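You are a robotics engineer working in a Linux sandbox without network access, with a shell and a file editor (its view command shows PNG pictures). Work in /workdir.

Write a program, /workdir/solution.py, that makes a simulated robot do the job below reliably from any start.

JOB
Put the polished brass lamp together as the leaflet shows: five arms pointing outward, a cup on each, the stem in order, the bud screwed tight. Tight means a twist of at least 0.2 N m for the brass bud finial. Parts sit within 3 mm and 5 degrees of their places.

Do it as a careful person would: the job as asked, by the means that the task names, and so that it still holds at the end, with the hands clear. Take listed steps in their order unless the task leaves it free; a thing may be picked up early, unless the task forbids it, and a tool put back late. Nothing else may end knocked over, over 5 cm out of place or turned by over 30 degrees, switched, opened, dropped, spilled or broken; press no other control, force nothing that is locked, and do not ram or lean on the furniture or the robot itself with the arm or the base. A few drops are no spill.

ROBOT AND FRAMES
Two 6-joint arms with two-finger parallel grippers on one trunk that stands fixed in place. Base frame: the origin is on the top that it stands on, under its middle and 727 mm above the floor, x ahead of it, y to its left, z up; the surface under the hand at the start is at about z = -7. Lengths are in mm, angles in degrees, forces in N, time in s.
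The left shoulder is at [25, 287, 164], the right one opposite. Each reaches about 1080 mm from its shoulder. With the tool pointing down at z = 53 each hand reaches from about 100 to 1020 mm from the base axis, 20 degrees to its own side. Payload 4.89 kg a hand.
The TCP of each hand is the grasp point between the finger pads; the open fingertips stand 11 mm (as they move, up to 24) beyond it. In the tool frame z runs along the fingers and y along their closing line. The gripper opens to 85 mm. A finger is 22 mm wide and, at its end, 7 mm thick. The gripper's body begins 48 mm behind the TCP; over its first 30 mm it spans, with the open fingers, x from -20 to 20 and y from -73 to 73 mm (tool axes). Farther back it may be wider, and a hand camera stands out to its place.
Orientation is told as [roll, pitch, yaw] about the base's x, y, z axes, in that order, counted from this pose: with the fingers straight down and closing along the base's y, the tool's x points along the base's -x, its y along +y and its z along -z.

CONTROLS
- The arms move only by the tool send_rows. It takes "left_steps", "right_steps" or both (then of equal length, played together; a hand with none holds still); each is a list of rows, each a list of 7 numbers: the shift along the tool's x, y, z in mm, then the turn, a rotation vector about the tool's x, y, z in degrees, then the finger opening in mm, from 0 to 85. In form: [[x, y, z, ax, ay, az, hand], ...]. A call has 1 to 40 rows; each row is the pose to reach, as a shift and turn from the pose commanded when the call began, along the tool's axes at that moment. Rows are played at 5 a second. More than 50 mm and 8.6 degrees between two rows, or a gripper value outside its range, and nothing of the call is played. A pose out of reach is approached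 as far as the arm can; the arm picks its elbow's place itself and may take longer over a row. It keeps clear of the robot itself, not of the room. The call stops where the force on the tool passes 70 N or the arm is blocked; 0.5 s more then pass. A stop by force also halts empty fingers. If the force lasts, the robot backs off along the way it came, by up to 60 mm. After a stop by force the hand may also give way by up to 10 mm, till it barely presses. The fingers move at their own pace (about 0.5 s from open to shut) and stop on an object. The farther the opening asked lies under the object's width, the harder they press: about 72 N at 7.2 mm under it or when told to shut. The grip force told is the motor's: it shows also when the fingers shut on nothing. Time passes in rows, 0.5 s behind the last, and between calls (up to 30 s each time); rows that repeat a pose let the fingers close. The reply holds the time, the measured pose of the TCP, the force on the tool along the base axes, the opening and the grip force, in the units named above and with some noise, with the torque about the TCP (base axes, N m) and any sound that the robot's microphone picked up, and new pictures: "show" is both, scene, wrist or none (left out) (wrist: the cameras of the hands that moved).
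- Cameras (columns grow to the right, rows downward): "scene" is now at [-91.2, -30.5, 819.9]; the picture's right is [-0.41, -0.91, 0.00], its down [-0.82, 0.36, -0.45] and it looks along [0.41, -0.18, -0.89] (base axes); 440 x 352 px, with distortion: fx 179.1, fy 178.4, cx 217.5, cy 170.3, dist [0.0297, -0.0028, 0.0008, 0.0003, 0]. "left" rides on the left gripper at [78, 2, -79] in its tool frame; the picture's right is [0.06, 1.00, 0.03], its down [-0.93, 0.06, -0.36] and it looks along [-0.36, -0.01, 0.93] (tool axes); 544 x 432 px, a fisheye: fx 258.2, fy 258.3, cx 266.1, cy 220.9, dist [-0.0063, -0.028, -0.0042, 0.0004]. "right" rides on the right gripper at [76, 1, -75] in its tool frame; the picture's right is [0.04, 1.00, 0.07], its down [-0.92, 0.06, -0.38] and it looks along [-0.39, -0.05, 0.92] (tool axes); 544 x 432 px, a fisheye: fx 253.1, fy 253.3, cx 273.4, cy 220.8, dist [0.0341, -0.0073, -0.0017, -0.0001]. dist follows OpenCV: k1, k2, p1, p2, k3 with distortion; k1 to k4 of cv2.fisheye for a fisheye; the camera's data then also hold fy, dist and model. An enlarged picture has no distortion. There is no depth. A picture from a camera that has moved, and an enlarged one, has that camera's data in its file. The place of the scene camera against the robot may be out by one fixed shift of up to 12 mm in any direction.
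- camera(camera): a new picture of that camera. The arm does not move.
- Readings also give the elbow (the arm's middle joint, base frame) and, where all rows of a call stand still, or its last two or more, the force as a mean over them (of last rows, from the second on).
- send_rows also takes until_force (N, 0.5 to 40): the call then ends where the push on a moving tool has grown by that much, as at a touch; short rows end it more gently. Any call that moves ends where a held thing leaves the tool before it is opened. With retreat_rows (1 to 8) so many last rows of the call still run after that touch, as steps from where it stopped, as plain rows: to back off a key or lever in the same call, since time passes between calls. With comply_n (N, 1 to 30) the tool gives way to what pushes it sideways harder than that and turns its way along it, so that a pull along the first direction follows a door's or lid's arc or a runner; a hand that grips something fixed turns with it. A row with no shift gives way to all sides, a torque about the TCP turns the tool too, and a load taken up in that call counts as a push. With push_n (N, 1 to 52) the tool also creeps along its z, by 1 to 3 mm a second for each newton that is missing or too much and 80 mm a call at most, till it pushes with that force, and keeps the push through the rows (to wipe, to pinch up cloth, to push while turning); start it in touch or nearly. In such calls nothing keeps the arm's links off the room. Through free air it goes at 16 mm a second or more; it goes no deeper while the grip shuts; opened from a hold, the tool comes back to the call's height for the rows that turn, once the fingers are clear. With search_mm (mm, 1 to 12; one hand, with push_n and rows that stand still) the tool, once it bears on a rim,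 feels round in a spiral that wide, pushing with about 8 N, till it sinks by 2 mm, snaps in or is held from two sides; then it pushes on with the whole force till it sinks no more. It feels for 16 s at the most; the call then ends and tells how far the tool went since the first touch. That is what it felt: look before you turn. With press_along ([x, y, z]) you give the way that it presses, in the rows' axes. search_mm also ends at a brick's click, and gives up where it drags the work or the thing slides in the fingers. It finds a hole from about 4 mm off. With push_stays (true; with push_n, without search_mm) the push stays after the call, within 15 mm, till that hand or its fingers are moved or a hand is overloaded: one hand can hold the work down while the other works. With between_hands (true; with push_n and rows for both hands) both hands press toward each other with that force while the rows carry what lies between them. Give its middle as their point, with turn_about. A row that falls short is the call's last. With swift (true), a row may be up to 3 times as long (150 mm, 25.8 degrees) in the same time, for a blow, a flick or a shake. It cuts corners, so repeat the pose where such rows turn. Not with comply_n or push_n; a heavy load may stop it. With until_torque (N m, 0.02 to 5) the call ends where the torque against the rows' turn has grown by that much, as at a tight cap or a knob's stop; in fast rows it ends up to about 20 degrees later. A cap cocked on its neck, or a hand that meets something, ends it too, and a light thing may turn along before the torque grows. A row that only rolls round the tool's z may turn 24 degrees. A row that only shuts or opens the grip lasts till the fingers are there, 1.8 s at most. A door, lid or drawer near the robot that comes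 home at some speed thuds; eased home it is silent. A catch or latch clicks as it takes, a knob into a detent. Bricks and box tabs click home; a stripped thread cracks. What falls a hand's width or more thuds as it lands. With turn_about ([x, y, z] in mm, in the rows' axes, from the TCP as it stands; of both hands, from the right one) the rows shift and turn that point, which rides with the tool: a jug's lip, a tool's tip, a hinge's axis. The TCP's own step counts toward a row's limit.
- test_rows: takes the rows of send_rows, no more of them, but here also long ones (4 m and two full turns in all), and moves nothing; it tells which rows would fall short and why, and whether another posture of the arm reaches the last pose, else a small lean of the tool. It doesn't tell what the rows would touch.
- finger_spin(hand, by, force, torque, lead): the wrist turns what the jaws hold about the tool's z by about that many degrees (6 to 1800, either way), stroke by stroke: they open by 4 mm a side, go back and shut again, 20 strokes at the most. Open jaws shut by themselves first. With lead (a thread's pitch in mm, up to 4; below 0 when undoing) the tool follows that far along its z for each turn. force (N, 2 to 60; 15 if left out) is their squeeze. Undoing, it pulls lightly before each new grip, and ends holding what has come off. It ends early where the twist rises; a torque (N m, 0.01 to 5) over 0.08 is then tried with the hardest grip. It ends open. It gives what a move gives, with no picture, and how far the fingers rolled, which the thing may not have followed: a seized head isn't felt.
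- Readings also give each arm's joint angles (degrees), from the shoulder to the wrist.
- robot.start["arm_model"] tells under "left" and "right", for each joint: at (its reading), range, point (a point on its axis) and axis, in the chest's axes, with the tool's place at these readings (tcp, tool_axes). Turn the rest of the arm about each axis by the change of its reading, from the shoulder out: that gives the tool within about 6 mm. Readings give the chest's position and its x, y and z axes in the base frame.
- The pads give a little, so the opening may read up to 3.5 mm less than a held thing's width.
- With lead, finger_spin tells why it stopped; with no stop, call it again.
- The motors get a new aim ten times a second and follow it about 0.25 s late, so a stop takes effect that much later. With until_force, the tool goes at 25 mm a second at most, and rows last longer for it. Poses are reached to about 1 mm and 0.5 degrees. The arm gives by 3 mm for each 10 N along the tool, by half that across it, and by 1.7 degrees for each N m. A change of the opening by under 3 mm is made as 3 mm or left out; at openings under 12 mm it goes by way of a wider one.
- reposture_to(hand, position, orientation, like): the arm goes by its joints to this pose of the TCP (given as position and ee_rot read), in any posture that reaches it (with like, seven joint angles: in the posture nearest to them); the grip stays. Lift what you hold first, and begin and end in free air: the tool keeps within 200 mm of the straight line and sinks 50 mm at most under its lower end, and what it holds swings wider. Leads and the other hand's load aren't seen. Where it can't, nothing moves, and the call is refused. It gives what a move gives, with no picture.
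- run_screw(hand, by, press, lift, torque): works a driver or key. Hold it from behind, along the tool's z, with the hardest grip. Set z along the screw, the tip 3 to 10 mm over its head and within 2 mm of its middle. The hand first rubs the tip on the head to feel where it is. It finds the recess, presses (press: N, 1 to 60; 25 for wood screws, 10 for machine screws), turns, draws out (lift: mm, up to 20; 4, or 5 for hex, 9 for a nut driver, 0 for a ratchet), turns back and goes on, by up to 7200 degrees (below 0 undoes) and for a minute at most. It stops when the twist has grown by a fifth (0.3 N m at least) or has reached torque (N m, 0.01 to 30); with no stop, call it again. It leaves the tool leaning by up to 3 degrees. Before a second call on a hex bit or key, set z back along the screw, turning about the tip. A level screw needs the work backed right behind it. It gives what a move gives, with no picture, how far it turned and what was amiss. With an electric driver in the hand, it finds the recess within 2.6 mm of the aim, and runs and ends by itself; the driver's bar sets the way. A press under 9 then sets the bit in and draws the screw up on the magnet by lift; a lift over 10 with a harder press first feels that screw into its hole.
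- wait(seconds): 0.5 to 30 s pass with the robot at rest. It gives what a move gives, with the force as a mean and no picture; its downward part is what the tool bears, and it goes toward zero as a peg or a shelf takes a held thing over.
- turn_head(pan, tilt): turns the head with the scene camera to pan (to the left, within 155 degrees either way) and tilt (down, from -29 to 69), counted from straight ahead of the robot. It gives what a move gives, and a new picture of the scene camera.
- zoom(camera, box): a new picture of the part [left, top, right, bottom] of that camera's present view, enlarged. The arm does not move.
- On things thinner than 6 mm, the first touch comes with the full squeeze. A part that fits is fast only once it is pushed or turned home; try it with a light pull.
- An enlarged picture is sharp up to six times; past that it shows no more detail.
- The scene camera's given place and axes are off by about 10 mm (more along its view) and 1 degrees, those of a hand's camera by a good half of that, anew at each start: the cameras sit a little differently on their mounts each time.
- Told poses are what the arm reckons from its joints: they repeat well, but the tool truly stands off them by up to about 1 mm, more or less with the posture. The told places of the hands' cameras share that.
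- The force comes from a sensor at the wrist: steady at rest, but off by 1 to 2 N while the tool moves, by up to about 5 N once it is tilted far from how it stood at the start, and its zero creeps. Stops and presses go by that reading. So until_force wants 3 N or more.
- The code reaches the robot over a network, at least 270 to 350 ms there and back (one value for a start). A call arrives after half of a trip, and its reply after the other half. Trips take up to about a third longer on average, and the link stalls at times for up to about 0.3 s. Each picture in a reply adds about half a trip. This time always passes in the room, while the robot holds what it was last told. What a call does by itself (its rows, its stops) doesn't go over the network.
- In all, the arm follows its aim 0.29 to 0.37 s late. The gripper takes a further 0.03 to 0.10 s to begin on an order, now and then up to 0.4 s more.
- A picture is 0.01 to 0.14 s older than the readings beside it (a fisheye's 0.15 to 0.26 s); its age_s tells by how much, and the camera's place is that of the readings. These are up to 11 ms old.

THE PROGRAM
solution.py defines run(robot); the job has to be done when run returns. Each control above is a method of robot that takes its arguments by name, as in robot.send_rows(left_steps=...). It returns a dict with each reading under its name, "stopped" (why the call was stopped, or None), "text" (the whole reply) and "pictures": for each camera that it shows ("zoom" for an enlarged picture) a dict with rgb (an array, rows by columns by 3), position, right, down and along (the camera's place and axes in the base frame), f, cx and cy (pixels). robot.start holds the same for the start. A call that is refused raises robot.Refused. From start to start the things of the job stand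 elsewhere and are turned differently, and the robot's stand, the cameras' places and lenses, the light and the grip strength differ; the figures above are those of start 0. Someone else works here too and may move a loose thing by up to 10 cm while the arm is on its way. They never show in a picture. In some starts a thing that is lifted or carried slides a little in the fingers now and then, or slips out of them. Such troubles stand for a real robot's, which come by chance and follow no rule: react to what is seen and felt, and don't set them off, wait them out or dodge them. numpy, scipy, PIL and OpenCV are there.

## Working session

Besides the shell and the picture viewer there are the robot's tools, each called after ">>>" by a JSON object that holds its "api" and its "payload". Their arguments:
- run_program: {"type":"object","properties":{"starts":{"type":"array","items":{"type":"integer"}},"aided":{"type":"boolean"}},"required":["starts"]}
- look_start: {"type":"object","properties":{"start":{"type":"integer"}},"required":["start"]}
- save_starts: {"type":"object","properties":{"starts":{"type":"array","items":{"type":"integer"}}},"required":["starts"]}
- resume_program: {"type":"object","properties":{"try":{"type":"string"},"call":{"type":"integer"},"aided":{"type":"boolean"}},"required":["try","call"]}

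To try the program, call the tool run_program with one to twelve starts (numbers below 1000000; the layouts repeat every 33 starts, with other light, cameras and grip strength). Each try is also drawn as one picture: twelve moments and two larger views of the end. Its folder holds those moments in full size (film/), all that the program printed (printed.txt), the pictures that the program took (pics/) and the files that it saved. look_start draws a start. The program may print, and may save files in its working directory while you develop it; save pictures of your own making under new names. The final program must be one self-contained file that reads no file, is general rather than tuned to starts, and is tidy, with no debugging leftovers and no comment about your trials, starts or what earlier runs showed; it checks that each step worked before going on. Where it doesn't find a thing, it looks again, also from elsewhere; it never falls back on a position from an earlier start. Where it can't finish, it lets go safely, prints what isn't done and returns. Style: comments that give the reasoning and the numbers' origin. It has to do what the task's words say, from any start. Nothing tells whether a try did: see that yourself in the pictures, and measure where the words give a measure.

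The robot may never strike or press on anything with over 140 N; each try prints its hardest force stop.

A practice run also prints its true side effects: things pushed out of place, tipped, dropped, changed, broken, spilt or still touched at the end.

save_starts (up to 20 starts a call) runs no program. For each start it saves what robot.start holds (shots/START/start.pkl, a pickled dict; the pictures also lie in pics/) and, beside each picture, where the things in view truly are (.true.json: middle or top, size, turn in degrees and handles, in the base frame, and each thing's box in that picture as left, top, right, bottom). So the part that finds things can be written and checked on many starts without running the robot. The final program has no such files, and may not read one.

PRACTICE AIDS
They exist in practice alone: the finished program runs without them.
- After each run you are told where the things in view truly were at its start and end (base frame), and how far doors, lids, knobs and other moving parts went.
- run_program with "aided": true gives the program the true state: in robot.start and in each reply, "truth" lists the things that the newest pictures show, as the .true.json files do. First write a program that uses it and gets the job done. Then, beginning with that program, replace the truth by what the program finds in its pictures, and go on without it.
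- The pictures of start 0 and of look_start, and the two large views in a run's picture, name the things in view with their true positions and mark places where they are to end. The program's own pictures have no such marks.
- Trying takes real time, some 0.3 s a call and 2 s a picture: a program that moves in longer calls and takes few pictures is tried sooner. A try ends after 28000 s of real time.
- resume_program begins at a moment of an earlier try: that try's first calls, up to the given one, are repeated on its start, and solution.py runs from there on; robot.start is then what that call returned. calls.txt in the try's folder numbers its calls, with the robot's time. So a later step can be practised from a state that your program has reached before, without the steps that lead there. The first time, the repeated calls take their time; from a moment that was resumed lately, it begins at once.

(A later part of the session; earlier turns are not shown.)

View /workdir/runs/048_start9915/film.png

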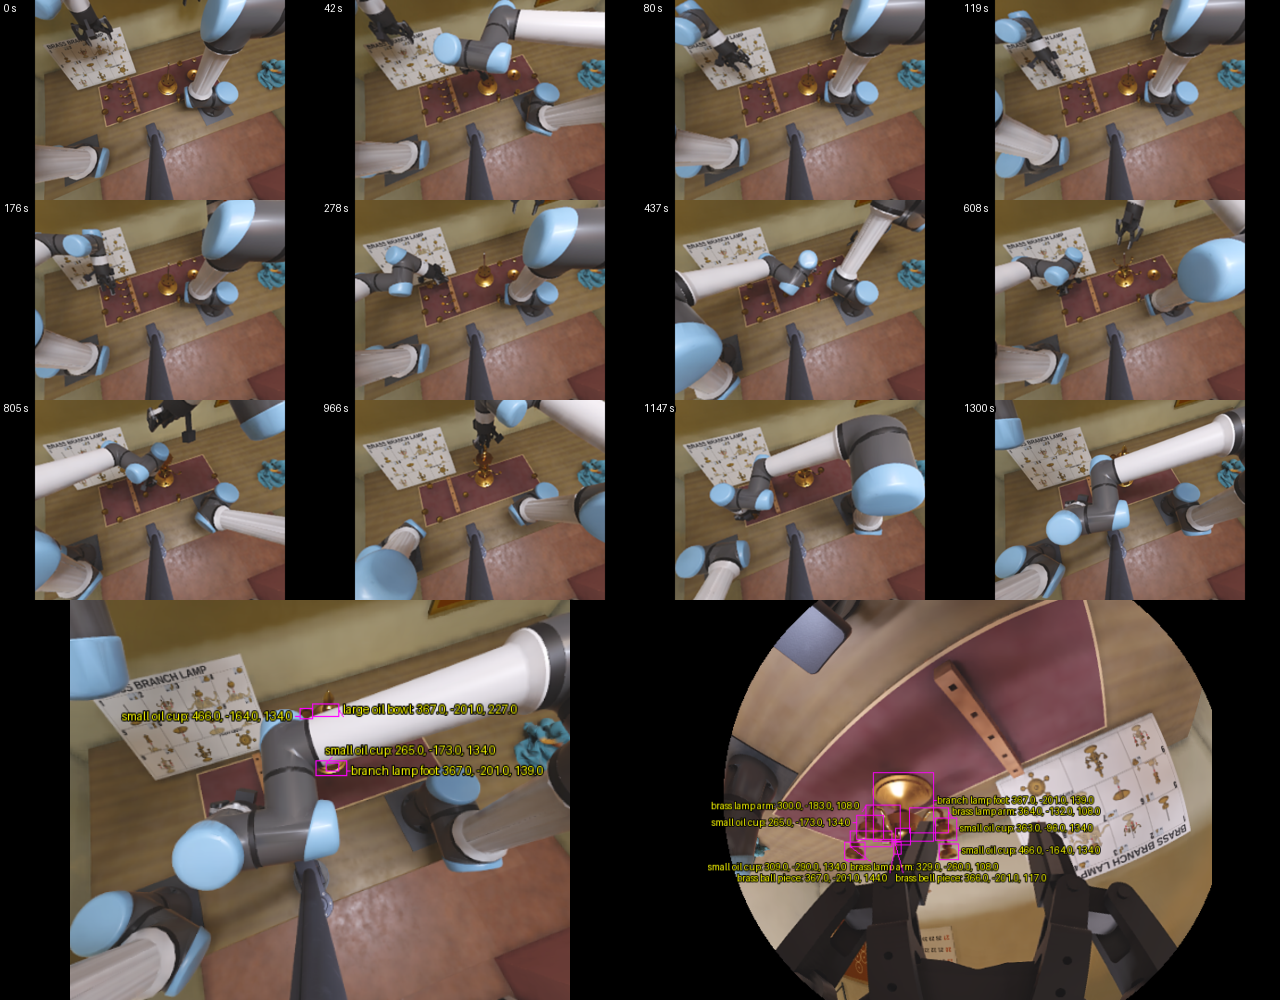

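View /workdir/pics/m0.png

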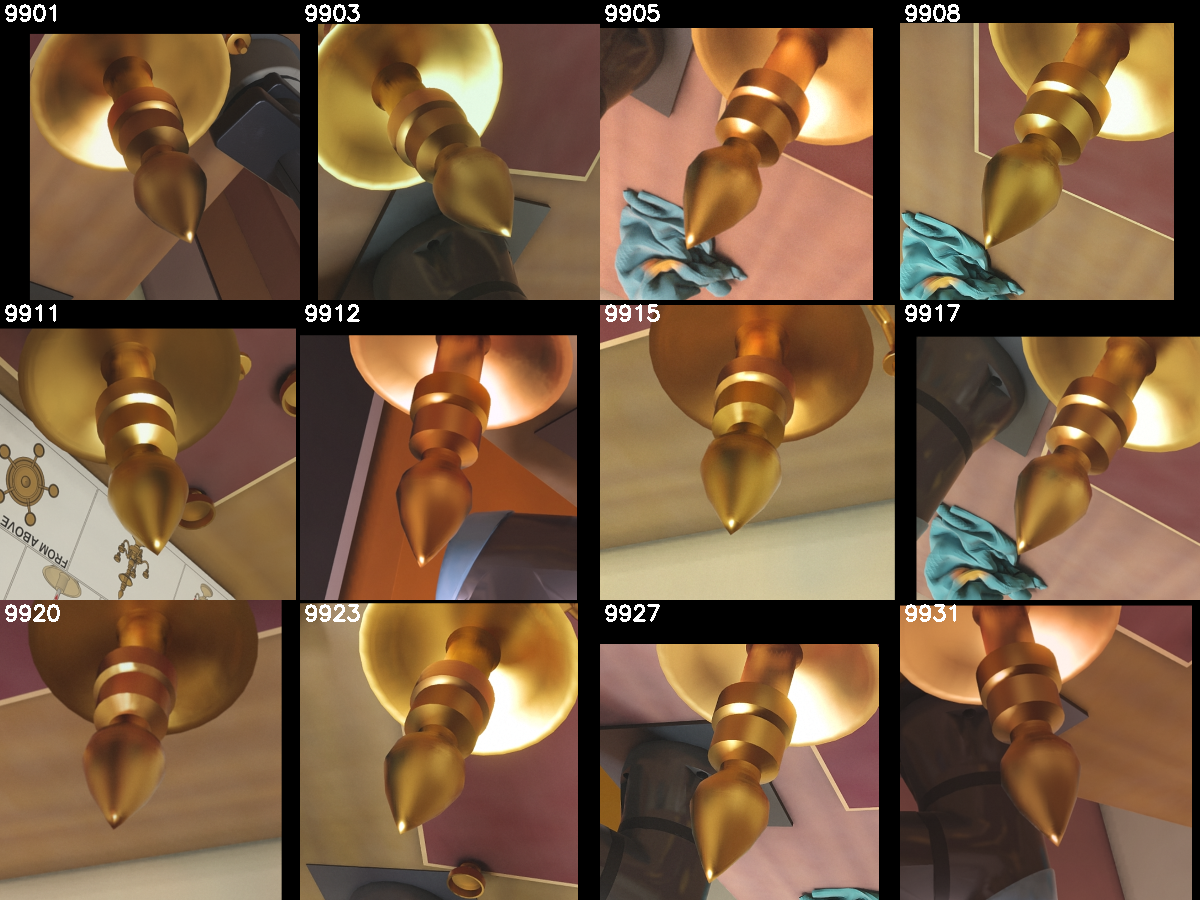

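```bash
cd /workdir && sed -n 1880,2280p solution.py
```

```text
    raise NoWay(f"there is no place to put the {held.shape.name} down")


def put_aside(hand):
    """Frees a hand: sets what it holds down upright, or else as it hangs."""
    with contextlib.suppress(Trouble):
        for spot in [] if hand.held.margin else free_spots(hand.rig, hand.held.shape):
            if way_to_put(hand, hand.held, spot, 45):
                return set_down(hand, spot)
    hand.withdraw()
    if hand.held:
        lay_down(hand)


def lift_out(rig, part):
    """Gets a part out of a corner where no proper grip reaches it. Tells whether there was a way to."""
    for hand in [] if part.shape is BOWL else rig.workers:   # the bowl is wider than the jaws
        if take := way_to_take(hand, part, None, 1):
            pick(Plan(take.cost, hand, part, None, take))
            lay_down(hand)
            survey(rig, 6)
            return True
    return False


def move_away(rig, part, wanted=lambda moved: True):
    """Moves a part to a free spot, in the best way that there is. Tells whether there is one."""
    return any(shift(rig, part, berth, None, wanted) or lay_elsewhere(rig, part, berth, wanted)
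               for berth in (3, 1)) or lift_out(rig, part)


def fetch(lamp, shape, goal, rise):
    """Gets a part of this shape into a hand, held so that it can go to the goal. Gives that hand.

    A part that cannot be taken so where it lies is first moved to a free spot;
    if it cannot be taken at all, its neighbours are.
    """
    rig = lamp.rig

    def direct(*parts, berth=3):
        return plan_move(rig, parts, goal, rise, TO_FIT[shape], berth)

    for berth in (3, 3, 3, 1, 1, 1):
        # A fallen branch, which suits only some sockets, comes first; then those that the lamp will grow over.
        parts = sorted(lamp.loose(shape), key=lambda part: (part.pegged, norm((part.T - lamp.foot.T)[:2, 3])))
        if not parts:
            raise Trouble(f"no loose {shape.name} can be found")
        for some in [[part] for part in parts] if shape is BRANCH else [parts]:
            if plan := direct(*some, berth=berth):
                pick(plan)
                return plan.hand
        if not any(move_away(rig, part, direct) for part in parts):
            neighbours = sorted(lamp.loose(*STEM, BUD, CUP), key=lambda t: t.distance(parts[0].centre))
            any(move_away(rig, t) for t in neighbours if t not in parts and t.distance(parts[0].centre) < 90)
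    if not parts[0].pegged:   # it may have been seen wrongly, or have rolled on
        rig.lose(parts[0])
    raise Trouble(f"the {shape.name} cannot be got at")


# ----------------------------------------------------------------------------
# The lamp.
# ----------------------------------------------------------------------------

SAG = pose(0.8 * UP, rot(2.3 * EY))   # a branch tips over its block's outer edge, by the play of its peg
THREAD = 6.8     # mm that the bud stands over its seat before it is turned
LEAD = 1.25      # mm a turn: an M8 thread
TIGHT = 0.35     # N m: well over the 0.2 asked for, yet hardly enough to turn the lamp on the mat
# mm over its seat at which a part is let go. The bell and the column slide the rest, since the
# fingers would meet the branches with the one, and the palm would meet the rod with the other.
SLIDE = {BELL: 22, COLUMN: 7}
ELBOW_ROOM = 360   # mm from a shoulder's axis to the rod: the shoulder sweeps 223, the cups stand out 125


class Lamp:
    """The foot and the parts that are on it, by the number of their step."""

    STEPS = 5 * [BRANCH] + [*STEM, BUD] + 5 * [CUP]   # in the leaflet's order
    FIRST_CUP = STEPS.index(CUP)

    def __init__(self, rig, foot):
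        self.rig, self.foot, self.parts = rig, foot, {}
        self.fetched = None   # a part in hand that is held as its seat requires
        # Sockets that face the rack are filled last, as their branches would hang over those still in it.
        to_rack = rig.bench[:3, 1] @ foot.T[:3, :3]
        self.turns = sorted(range(0, 360, 72), key=lambda turn: rot(turn * UP)[:, 0] @ to_rack)

    def loose(self, *shapes):
        return [t for t in self.rig.things if t.shape in shapes and t not in self.parts.values()]

    def seat(self, step):
        """The pose of a step's part when it is home, and how far above that its guide begins."""
        shape = self.STEPS[step]
        if shape is BRANCH:
            return self.foot.T @ pose(axes=rot(self.turns[step] * UP)) @ pose((SOCKET_RING, 0, HUB_TOP)), PEG
        if shape is CUP:
            below = step - self.FIRST_CUP
            return (self.parts[below].T if below in self.parts else self.seat(below)[0]) @ pose(PIN), PIN_LENGTH
        height = HUB_TOP + sum(below.height for below in self.STEPS[5:step])
        return self.foot.T @ pose(height * UP), ROD_TOP - height

    def rest(self, step):
        """The pose that a step's part comes to rest in when it is let go on its guide."""
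        return self.seat(step)[0] @ {BRANCH: SAG, BUD: pose(THREAD * UP)}.get(self.STEPS[step], np.eye(4))

    def move_to(self, T):
        """Notes that the foot, with all that is on it, stands at a pose."""
        change = T @ inv(self.foot.T)
        for thing in [self.foot, *self.parts.values()]:
            thing.T = change @ thing.T

    def find_again(self):
        """Finds the whole lamp anew, in case it was moved or turned."""
        rig, foot, own = self.rig, self.foot, [self.foot, *self.parts.values()]
        marks = [(SOCKETS, np.eye(4))] + [(t.shape, inv(foot.T) @ t.T) for t in own if t.shape in (BRANCH, CUP)]

        def support(turn):   # of turns that look alike, the least is the likeliest
            return (1 - abs(turn) / 1000) * sum(
                edge_equations(view, shape, T @ pose(axes=rot(turn * UP)) @ at, 1.5)[3].sum() for shape, at in marks)

        for enough in (0.55, 0.52, 0.47, 0.42):   # a wrong place gets up to 0.4 of the support
            hub = apply(foot.T, 80 * UP)
            eyes = around(hub, [330, 400], [40, 50])
            if hand := rig.face(hub, eyes, rig.random.uniform(0, 150, len(eyes)), own):
                T, _ = fit_foot(hand.look(hub, 190, own), [foot.T], 115, (10, 10, 0.03, 0, 0, 0))
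                view = hand.look(apply(T, 80 * UP), 130 if self.parts else 80, own)
                T = T @ pose(axes=rot(max(range(-180, 180, 2), key=support) * UP))
                view.blockers += [Thing(t.shape, T @ inv(foot.T) @ t.T) for t in own[1:]]
                T, seen = fit(FOOT, T, [view], FINE, (2, 2, 0.03, 0, 0, 1))
                if share(seen) > enough:
                    return self.move_to(T)
        rig.wary = True
        raise Trouble("the lamp cannot be found again")

    def hemmed_in(self, things):
        """The loose parts that no hand could pick up if these things stood in place of the bare foot."""
        def can_take(part):
            pitches = [None] if part.shape is BRANCH else TO_STAND
            return any(way_to_take(hand, part, pitch, 1) for pitch in pitches for hand in self.rig.workers)

        near = [t for t in self.loose(*KIT) if not t.pegged and norm((t.T - things[0].T)[:2, 3]) < 260]
        with self.rig.without(self.foot, things):
            return [part for part in near if not can_take(part)]

    def clear_round(self, spot=None):
        """Moves away the loose parts that could not be picked up once the lamp stands whole, here or on a new spot."""
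        there = np.eye(4) if spot is None else pose(spot - self.foot.T[:3, 3])
        whole = [Thing(FOOT, there @ self.foot.T, 4)]
        whole += [Thing(shape, there @ self.seat(step)[0], 4) for step, shape in enumerate(self.STEPS)]
        for part in self.hemmed_in(whole):
            move_away(self.rig, part, lambda moved: whole[0].distance(moved.centre) > 100)

    def give_room(self):
        """Moves the bare foot along the mat if it stands so near a shoulder that the arm cannot work round it."""
        rig, foot, here = self.rig, self.foot, self.foot.T[:3, 3]

        def elbow_room(places):
            return np.min([norm((places - hand.shoulder.T[:3, 3])[..., :2]) for hand in rig.hands], 0)

        if elbow_room(here) > ELBOW_ROOM:
            return
        spots = apply(rig.bench, grid(np.arange(-80, 81, 10), np.arange(-570, -179, 10)).reshape(-1, 3))
        others = np.vstack([t.skin for t in rig.things if t is not foot]) * (1, 1, 0) + here * UP
        spots = spots[elbow_room(spots) > ELBOW_ROOM + 10]
        spots = [spot for spot in spots if segment_distance(others, here, spot).min() > 80]   # its radius is 68
        spots = sorted(spots, key=lambda spot: norm(spot - here) + 3 * max(150 - norm(others - spot).min(), 0))[:40]
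        spots.sort(key=lambda spot: len(self.hemmed_in([Thing(FOOT, pose(spot), 8)])))
        for spot in spots:
            self.clear_round(spot)
            if any(self.carry_foot(hand, spot) for hand in rig.workers):
                return
        print("The foot stands close to a shoulder and cannot be moved.")

    def carry_foot(self, hand, spot):
        """Carries the foot by its rod, just clear of the mat, where a slip does no harm. Tells whether it could."""
        foot, poses = self.foot, np.vstack([grasps(GRIPS[FOOT], self.foot.T, pitch) for pitch in (0, -20, 20)])
        take = hand.way_to(poses, 40, [None] * len(poses), 40, 3)
        if not take:
            return False
        lifted, there = pose(12 * UP) @ take.T, pose(spot - foot.T[:3, 3])
        path = [take.T, *hand.straight(there @ lifted, 10, lifted), pose(take.out) @ there @ take.T]
        q = joints_for(hand.side, np.array(path))
        if np.isnan(q).any() or hand.clearance(q, hand.obstacles(foot), 85)[0].min() < BERTH:
            return False
        hand.opening = take.opening
        hand.go([q[-1], q[0], take.q[-1]])
        self.measure(hand, 0)
        hand.way_out = hand.aim
        close_on(hand, foot, take.T, Thing(FOOT, inv(take.T) @ foot.T, grip=GRIPS[FOOT]))
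        try:
            hand.move(lifted, 3)
            hand.move(there @ lifted, 6)
            hand.move(there @ take.T, 2)
        finally:
            foot.T, hand.held = pose((hand.T - take.T)[:3, 3] * (1, 1, 0)) @ foot.T, None
            self.rig.things.append(foot)
            hand.way_out = pose(take.out) @ hand.aim
            hand.grip(85)
        hand.withdraw()
        self.find_again()
        return True

    def measure(self, hand, step):
        """Measures the place for a step's part from where the hand is."""
        if self.STEPS[step] is CUP:
            base, point, size = self.parts[step - self.FIRST_CUP], PIN - 15 * EX, 40
            shifts, doubt = disc(9, 0.8), (1.5, 1.5, 0.2, 1, 1, 2)
        else:
            base, point, size = self.foot, 80 * UP, 80
            shifts, doubt = disc(6, 0.8), (2, 2, 0.1, 0, 0, 2 * (self.STEPS[step] is BRANCH))
        view = hand.look(apply(base.T, point), size, [base])
        T, support = refit(base.shape, base.T, view, shifts, doubt)
        moved = apply(T, point) - apply(base.T, point)
        # A wrong place gets up to 0.4 of the support, and brass before brass little more. A change has to be plain.
        if share(support) > 0.4 + 0.015 * norm(moved):
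            if base is self.foot:
                self.move_to(T)
            base.T = T
            return
        if len(support) > 30:   # else it is merely hidden from here
            self.find_again()
            raise Trouble("the lamp did not stand as was thought")

    def screw(self, step):
        """Turns the bud, which stands on the rod, down until the wrist feels it tight; failing that, off again."""
        rig, bud, grip = self.rig, self.parts[step], GRIPS[BUD]
        height = (bud.T - self.seat(step)[0])[2, 3]
        takes = [(take, hand) for hand in rig.workers if (take := way_to_take(hand, bud, 0, 1))]
        if not takes:
            raise NoWay("no hand gets over the bud")
        take, hand = min(takes, key=lambda pair: pair[0].cost)

        def place():   # the tool creeps up or down with each stroke, and must stay on the bud's widest ring
            bud.T = self.seat(step)[0] @ pose(np.clip(height, 0, THREAD) * UP)
            return grasps(grip, pose(bud.T[:3, 3] - 3 * UP), 0, [heading(-hand.aim[:, 0])])[0]

        def spin(way, **options):   # a call ends after about a minute, so each asks for no more than 2.5 turns
            hand.move(place())
            reply = rig.call("finger_spin", hand=hand.side, by=way * 900, force=15, lead=way * LEAD, **options)
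            hand.aim = hand.T
            return reply["stopped"] or "", height - way * LEAD * abs(reply["fingers rolled"]) / 360

        def pressed_twist():   # if the whole lamp turns along, a push of 20 N holds it on the mat
            hand.move(place())
            hand.grip(0)
            stopped = hand.send([hand.aim @ pose(axes=rot(max(turn, 0) * UP)) for turn in range(-16, 62, 2)],
                                push_n=20, until_torque=TIGHT)
            hand.aim = hand.T
            hand.grip(grip.opening)
            return "torque" in (stopped or "")

        hand.opening = grip.opening
        hand.go(take.q)
        self.measure(hand, step)
        hand.way_out = hand.aim
        if hand.feel(hand.straight(place(), 5), 7) > 4.5:
            raise Trouble("the fingers met something over the bud")
        for _ in range(4):
            stopped, height = spin(1, torque=TIGHT)
            if "rose to the torque" in stopped or stopped and height < 0:
                break
        if height < 2 and ("rose to the torque" in stopped or pressed_twist()):
            bud.T = self.seat(step)[0]
            return hand.withdraw()
        for _ in range(5):
            _, height = spin(-1)
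            if abs(hand.read("finger_gap") - grip.width) < grip.slack:   # it ends holding what has come off
                rig.forget(self.parts.pop(step))
                self.fetched = hand.held = take.load
                hand.grip(0)
                break
        raise Trouble("the bud did not screw home")

    def search_guide(self, step):
        """Looks for a step's missing part along its guide, which it may have dropped onto."""
        rig, shape, entry = self.rig, self.STEPS[step], self.seat(step)[1]
        if step in self.parts or shape not in missing_parts(rig):
            return
        part = Thing(shape, self.rest(step))
        middle = part.centre + entry / 2 * UP
        eyes, costs = side_on(part) if shape is BRANCH else (around(middle, [300], [25, 40]), 0)
        for _ in range(2):
            if hand := rig.face(middle, eyes, costs + rig.random.uniform(0, 300, len(eyes)), [self.foot]):
                view = hand.look(middle, shape.radius + entry / 2 + 20)
                T, support = refit(shape, part.T, view, np.outer(np.arange(0, entry + 3, 0.7), UP), (1, 1, 1, 2, 2, 2))
                if share(support) > 0.45:   # a bare guide gets up to 0.3 of the support
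                    caught = norm((T - part.T)[:3, 3]) > 3
                    part.T = T if caught else part.T
                    if not caught or shape is BUD:   # which its thread holds on the rod
                        self.parts[step] = part
                    return rig.things.append(part)

    def inspect(self, hand, step):
        """Checks that a step's part sits in its place, first with any hand that has just put it there."""
        rig, part, seen_at = self.rig, self.parts[step], None
        shape, centre = part.shape, part.centre
        for attempt in range(3):
            if attempt or not hand or shape in (BRANCH, BUD):   # these two show their height only from the side
                eyes, costs = side_on(part) if shape is BRANCH else (around(centre, [260], [30, 45]), 0)
                hand = rig.face(centre, eyes, costs + rig.random.uniform(0, 200 * attempt, len(eyes)), [part])
            if not hand:
                continue
            view = hand.look(centre, shape.radius + 20, [part])
            T, support = refit(shape, part.T, view, np.outer(np.arange(0, 18, 0.7), UP), (1, 1, 1, 2, 2, 2))
            if share(support) > 0.48:
                # Its guide leaves it no play sideways, so what counts is its height and its lean.
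                if abs((T - part.T)[2, 3]) < 2.6 and norm((T - part.T)[:2, 3]) < 4 and angle(T[:3, 2], part.axis) < 4:
                    return
                seen_at = T
        if seen_at is not None:
            part.T = seen_at
            if shape is not BUD:   # it counts as loose again
                del self.parts[step]
            raise Trouble(f"the {shape.name} sits badly")
        rig.lose(self.parts.pop(step))
        missing = missing_parts(rig)[shape]
        survey(rig, 6)
        self.search_guide(step)
        if missing_parts(rig)[shape] < missing:
            raise Trouble(f"the {shape.name} was not seen where it was let go")
        print(f"The {shape.name} was felt going home but cannot be made out there.")
        rig.things.append(part)
        self.parts[step] = part

    def put_on(self, step):
        rig, shape, (seat, entry) = self.rig, self.STEPS[step], self.seat(step)
        hand = next((hand for hand in rig.hands if hand.held), None)
        if step not in self.parts:   # else it is on its guide already
            short = THREAD if shape is BUD else SLIDE.get(shape, 0)
            goal, rise = seat @ pose(short * UP), entry - short + 28
            if not hand:
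                hand = fetch(self, shape, goal, rise)
                self.fetched = hand.held
            put = bring(hand, goal, rise)
            self.measure(hand, step)
            lower_onto(hand, self.seat(step)[0] @ pose(short * UP), entry - short, shape not in SLIDE)
            self.parts[step] = let_go(hand, put, self.rest(step))
            hand.withdraw()
        if shape is BUD:
            self.screw(step)
            self.find_again()   # the twist may have turned the lamp
        self.inspect(hand, step)

    def persist(self, job, step=None):
        """Does a job, such as a step, and after trouble tries it other ways."""
        rig, shape = self.rig, None if step is None else self.STEPS[step]
        rig.wary = False
        for attempt in range(14):
            rig.whim, kept, self.fetched = 60 * min(attempt, 5), self.fetched, None   # it gets one more try in hand
            try:
                for hand in rig.hands:
                    hand.withdraw()
                    if hand.held and hand.held is not kept:
                        put_aside(hand)
                if rig.lost_at is not None or missing_parts(rig)[shape] and not self.loose(shape):
                    rig.call("wait", seconds=3)   # for what has fallen to settle
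                    if shape:
                        self.search_guide(step)
                    survey(rig, 16 if attempt < 5 else 5)
                    if shape is BRANCH and attempt < 3:
                        self.clear_round()
                return job()
            except Trouble as trouble:
                print(f"Trouble: {trouble}.")
        raise Trouble("it failed too often")

    def build(self):
        self.persist(partial(survey, self.rig, 24))
        self.persist(self.give_room)
        self.persist(self.clear_round)
        for step in range(len(self.STEPS)):
            self.persist(partial(self.put_on, step), step)

    def stand_back(self):
        """Puts down anything that is still in hand, and takes both hands well away from the lamp."""
        whole = Shape("lamp", [Tube(self.foot.T[:3, 3], apply(self.foot.T, 200 * UP), 125)])
        for hand in self.rig.hands:
            for _ in range(3):
                with contextlib.suppress(Trouble):
                    hand.withdraw()
                    if hand.held:
                        put_aside(hand)
                    hand.park(whole, 100)


def run(robot):
    rig, lamp = Rig(robot), None
    try:
        for attempt in range(4):
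            try:
                lamp = lamp or Lamp(rig, get_bearings(rig, attempt > 1))
            except Trouble as trouble:
                print(f"Trouble: {trouble}.")
        if not lamp:
            raise Trouble("the workplace cannot be made out")
        lamp.build()
        print("The lamp is together.")
    except Trouble as trouble:
        left = [shape.name for step, shape in enumerate(Lamp.STEPS) if not lamp or step not in lamp.parts]
        print(f"Giving up, as {trouble}. Not put on: {', '.join(left) or 'nothing, but the last check failed'}.")
    if lamp:
        lamp.stand_back()
```

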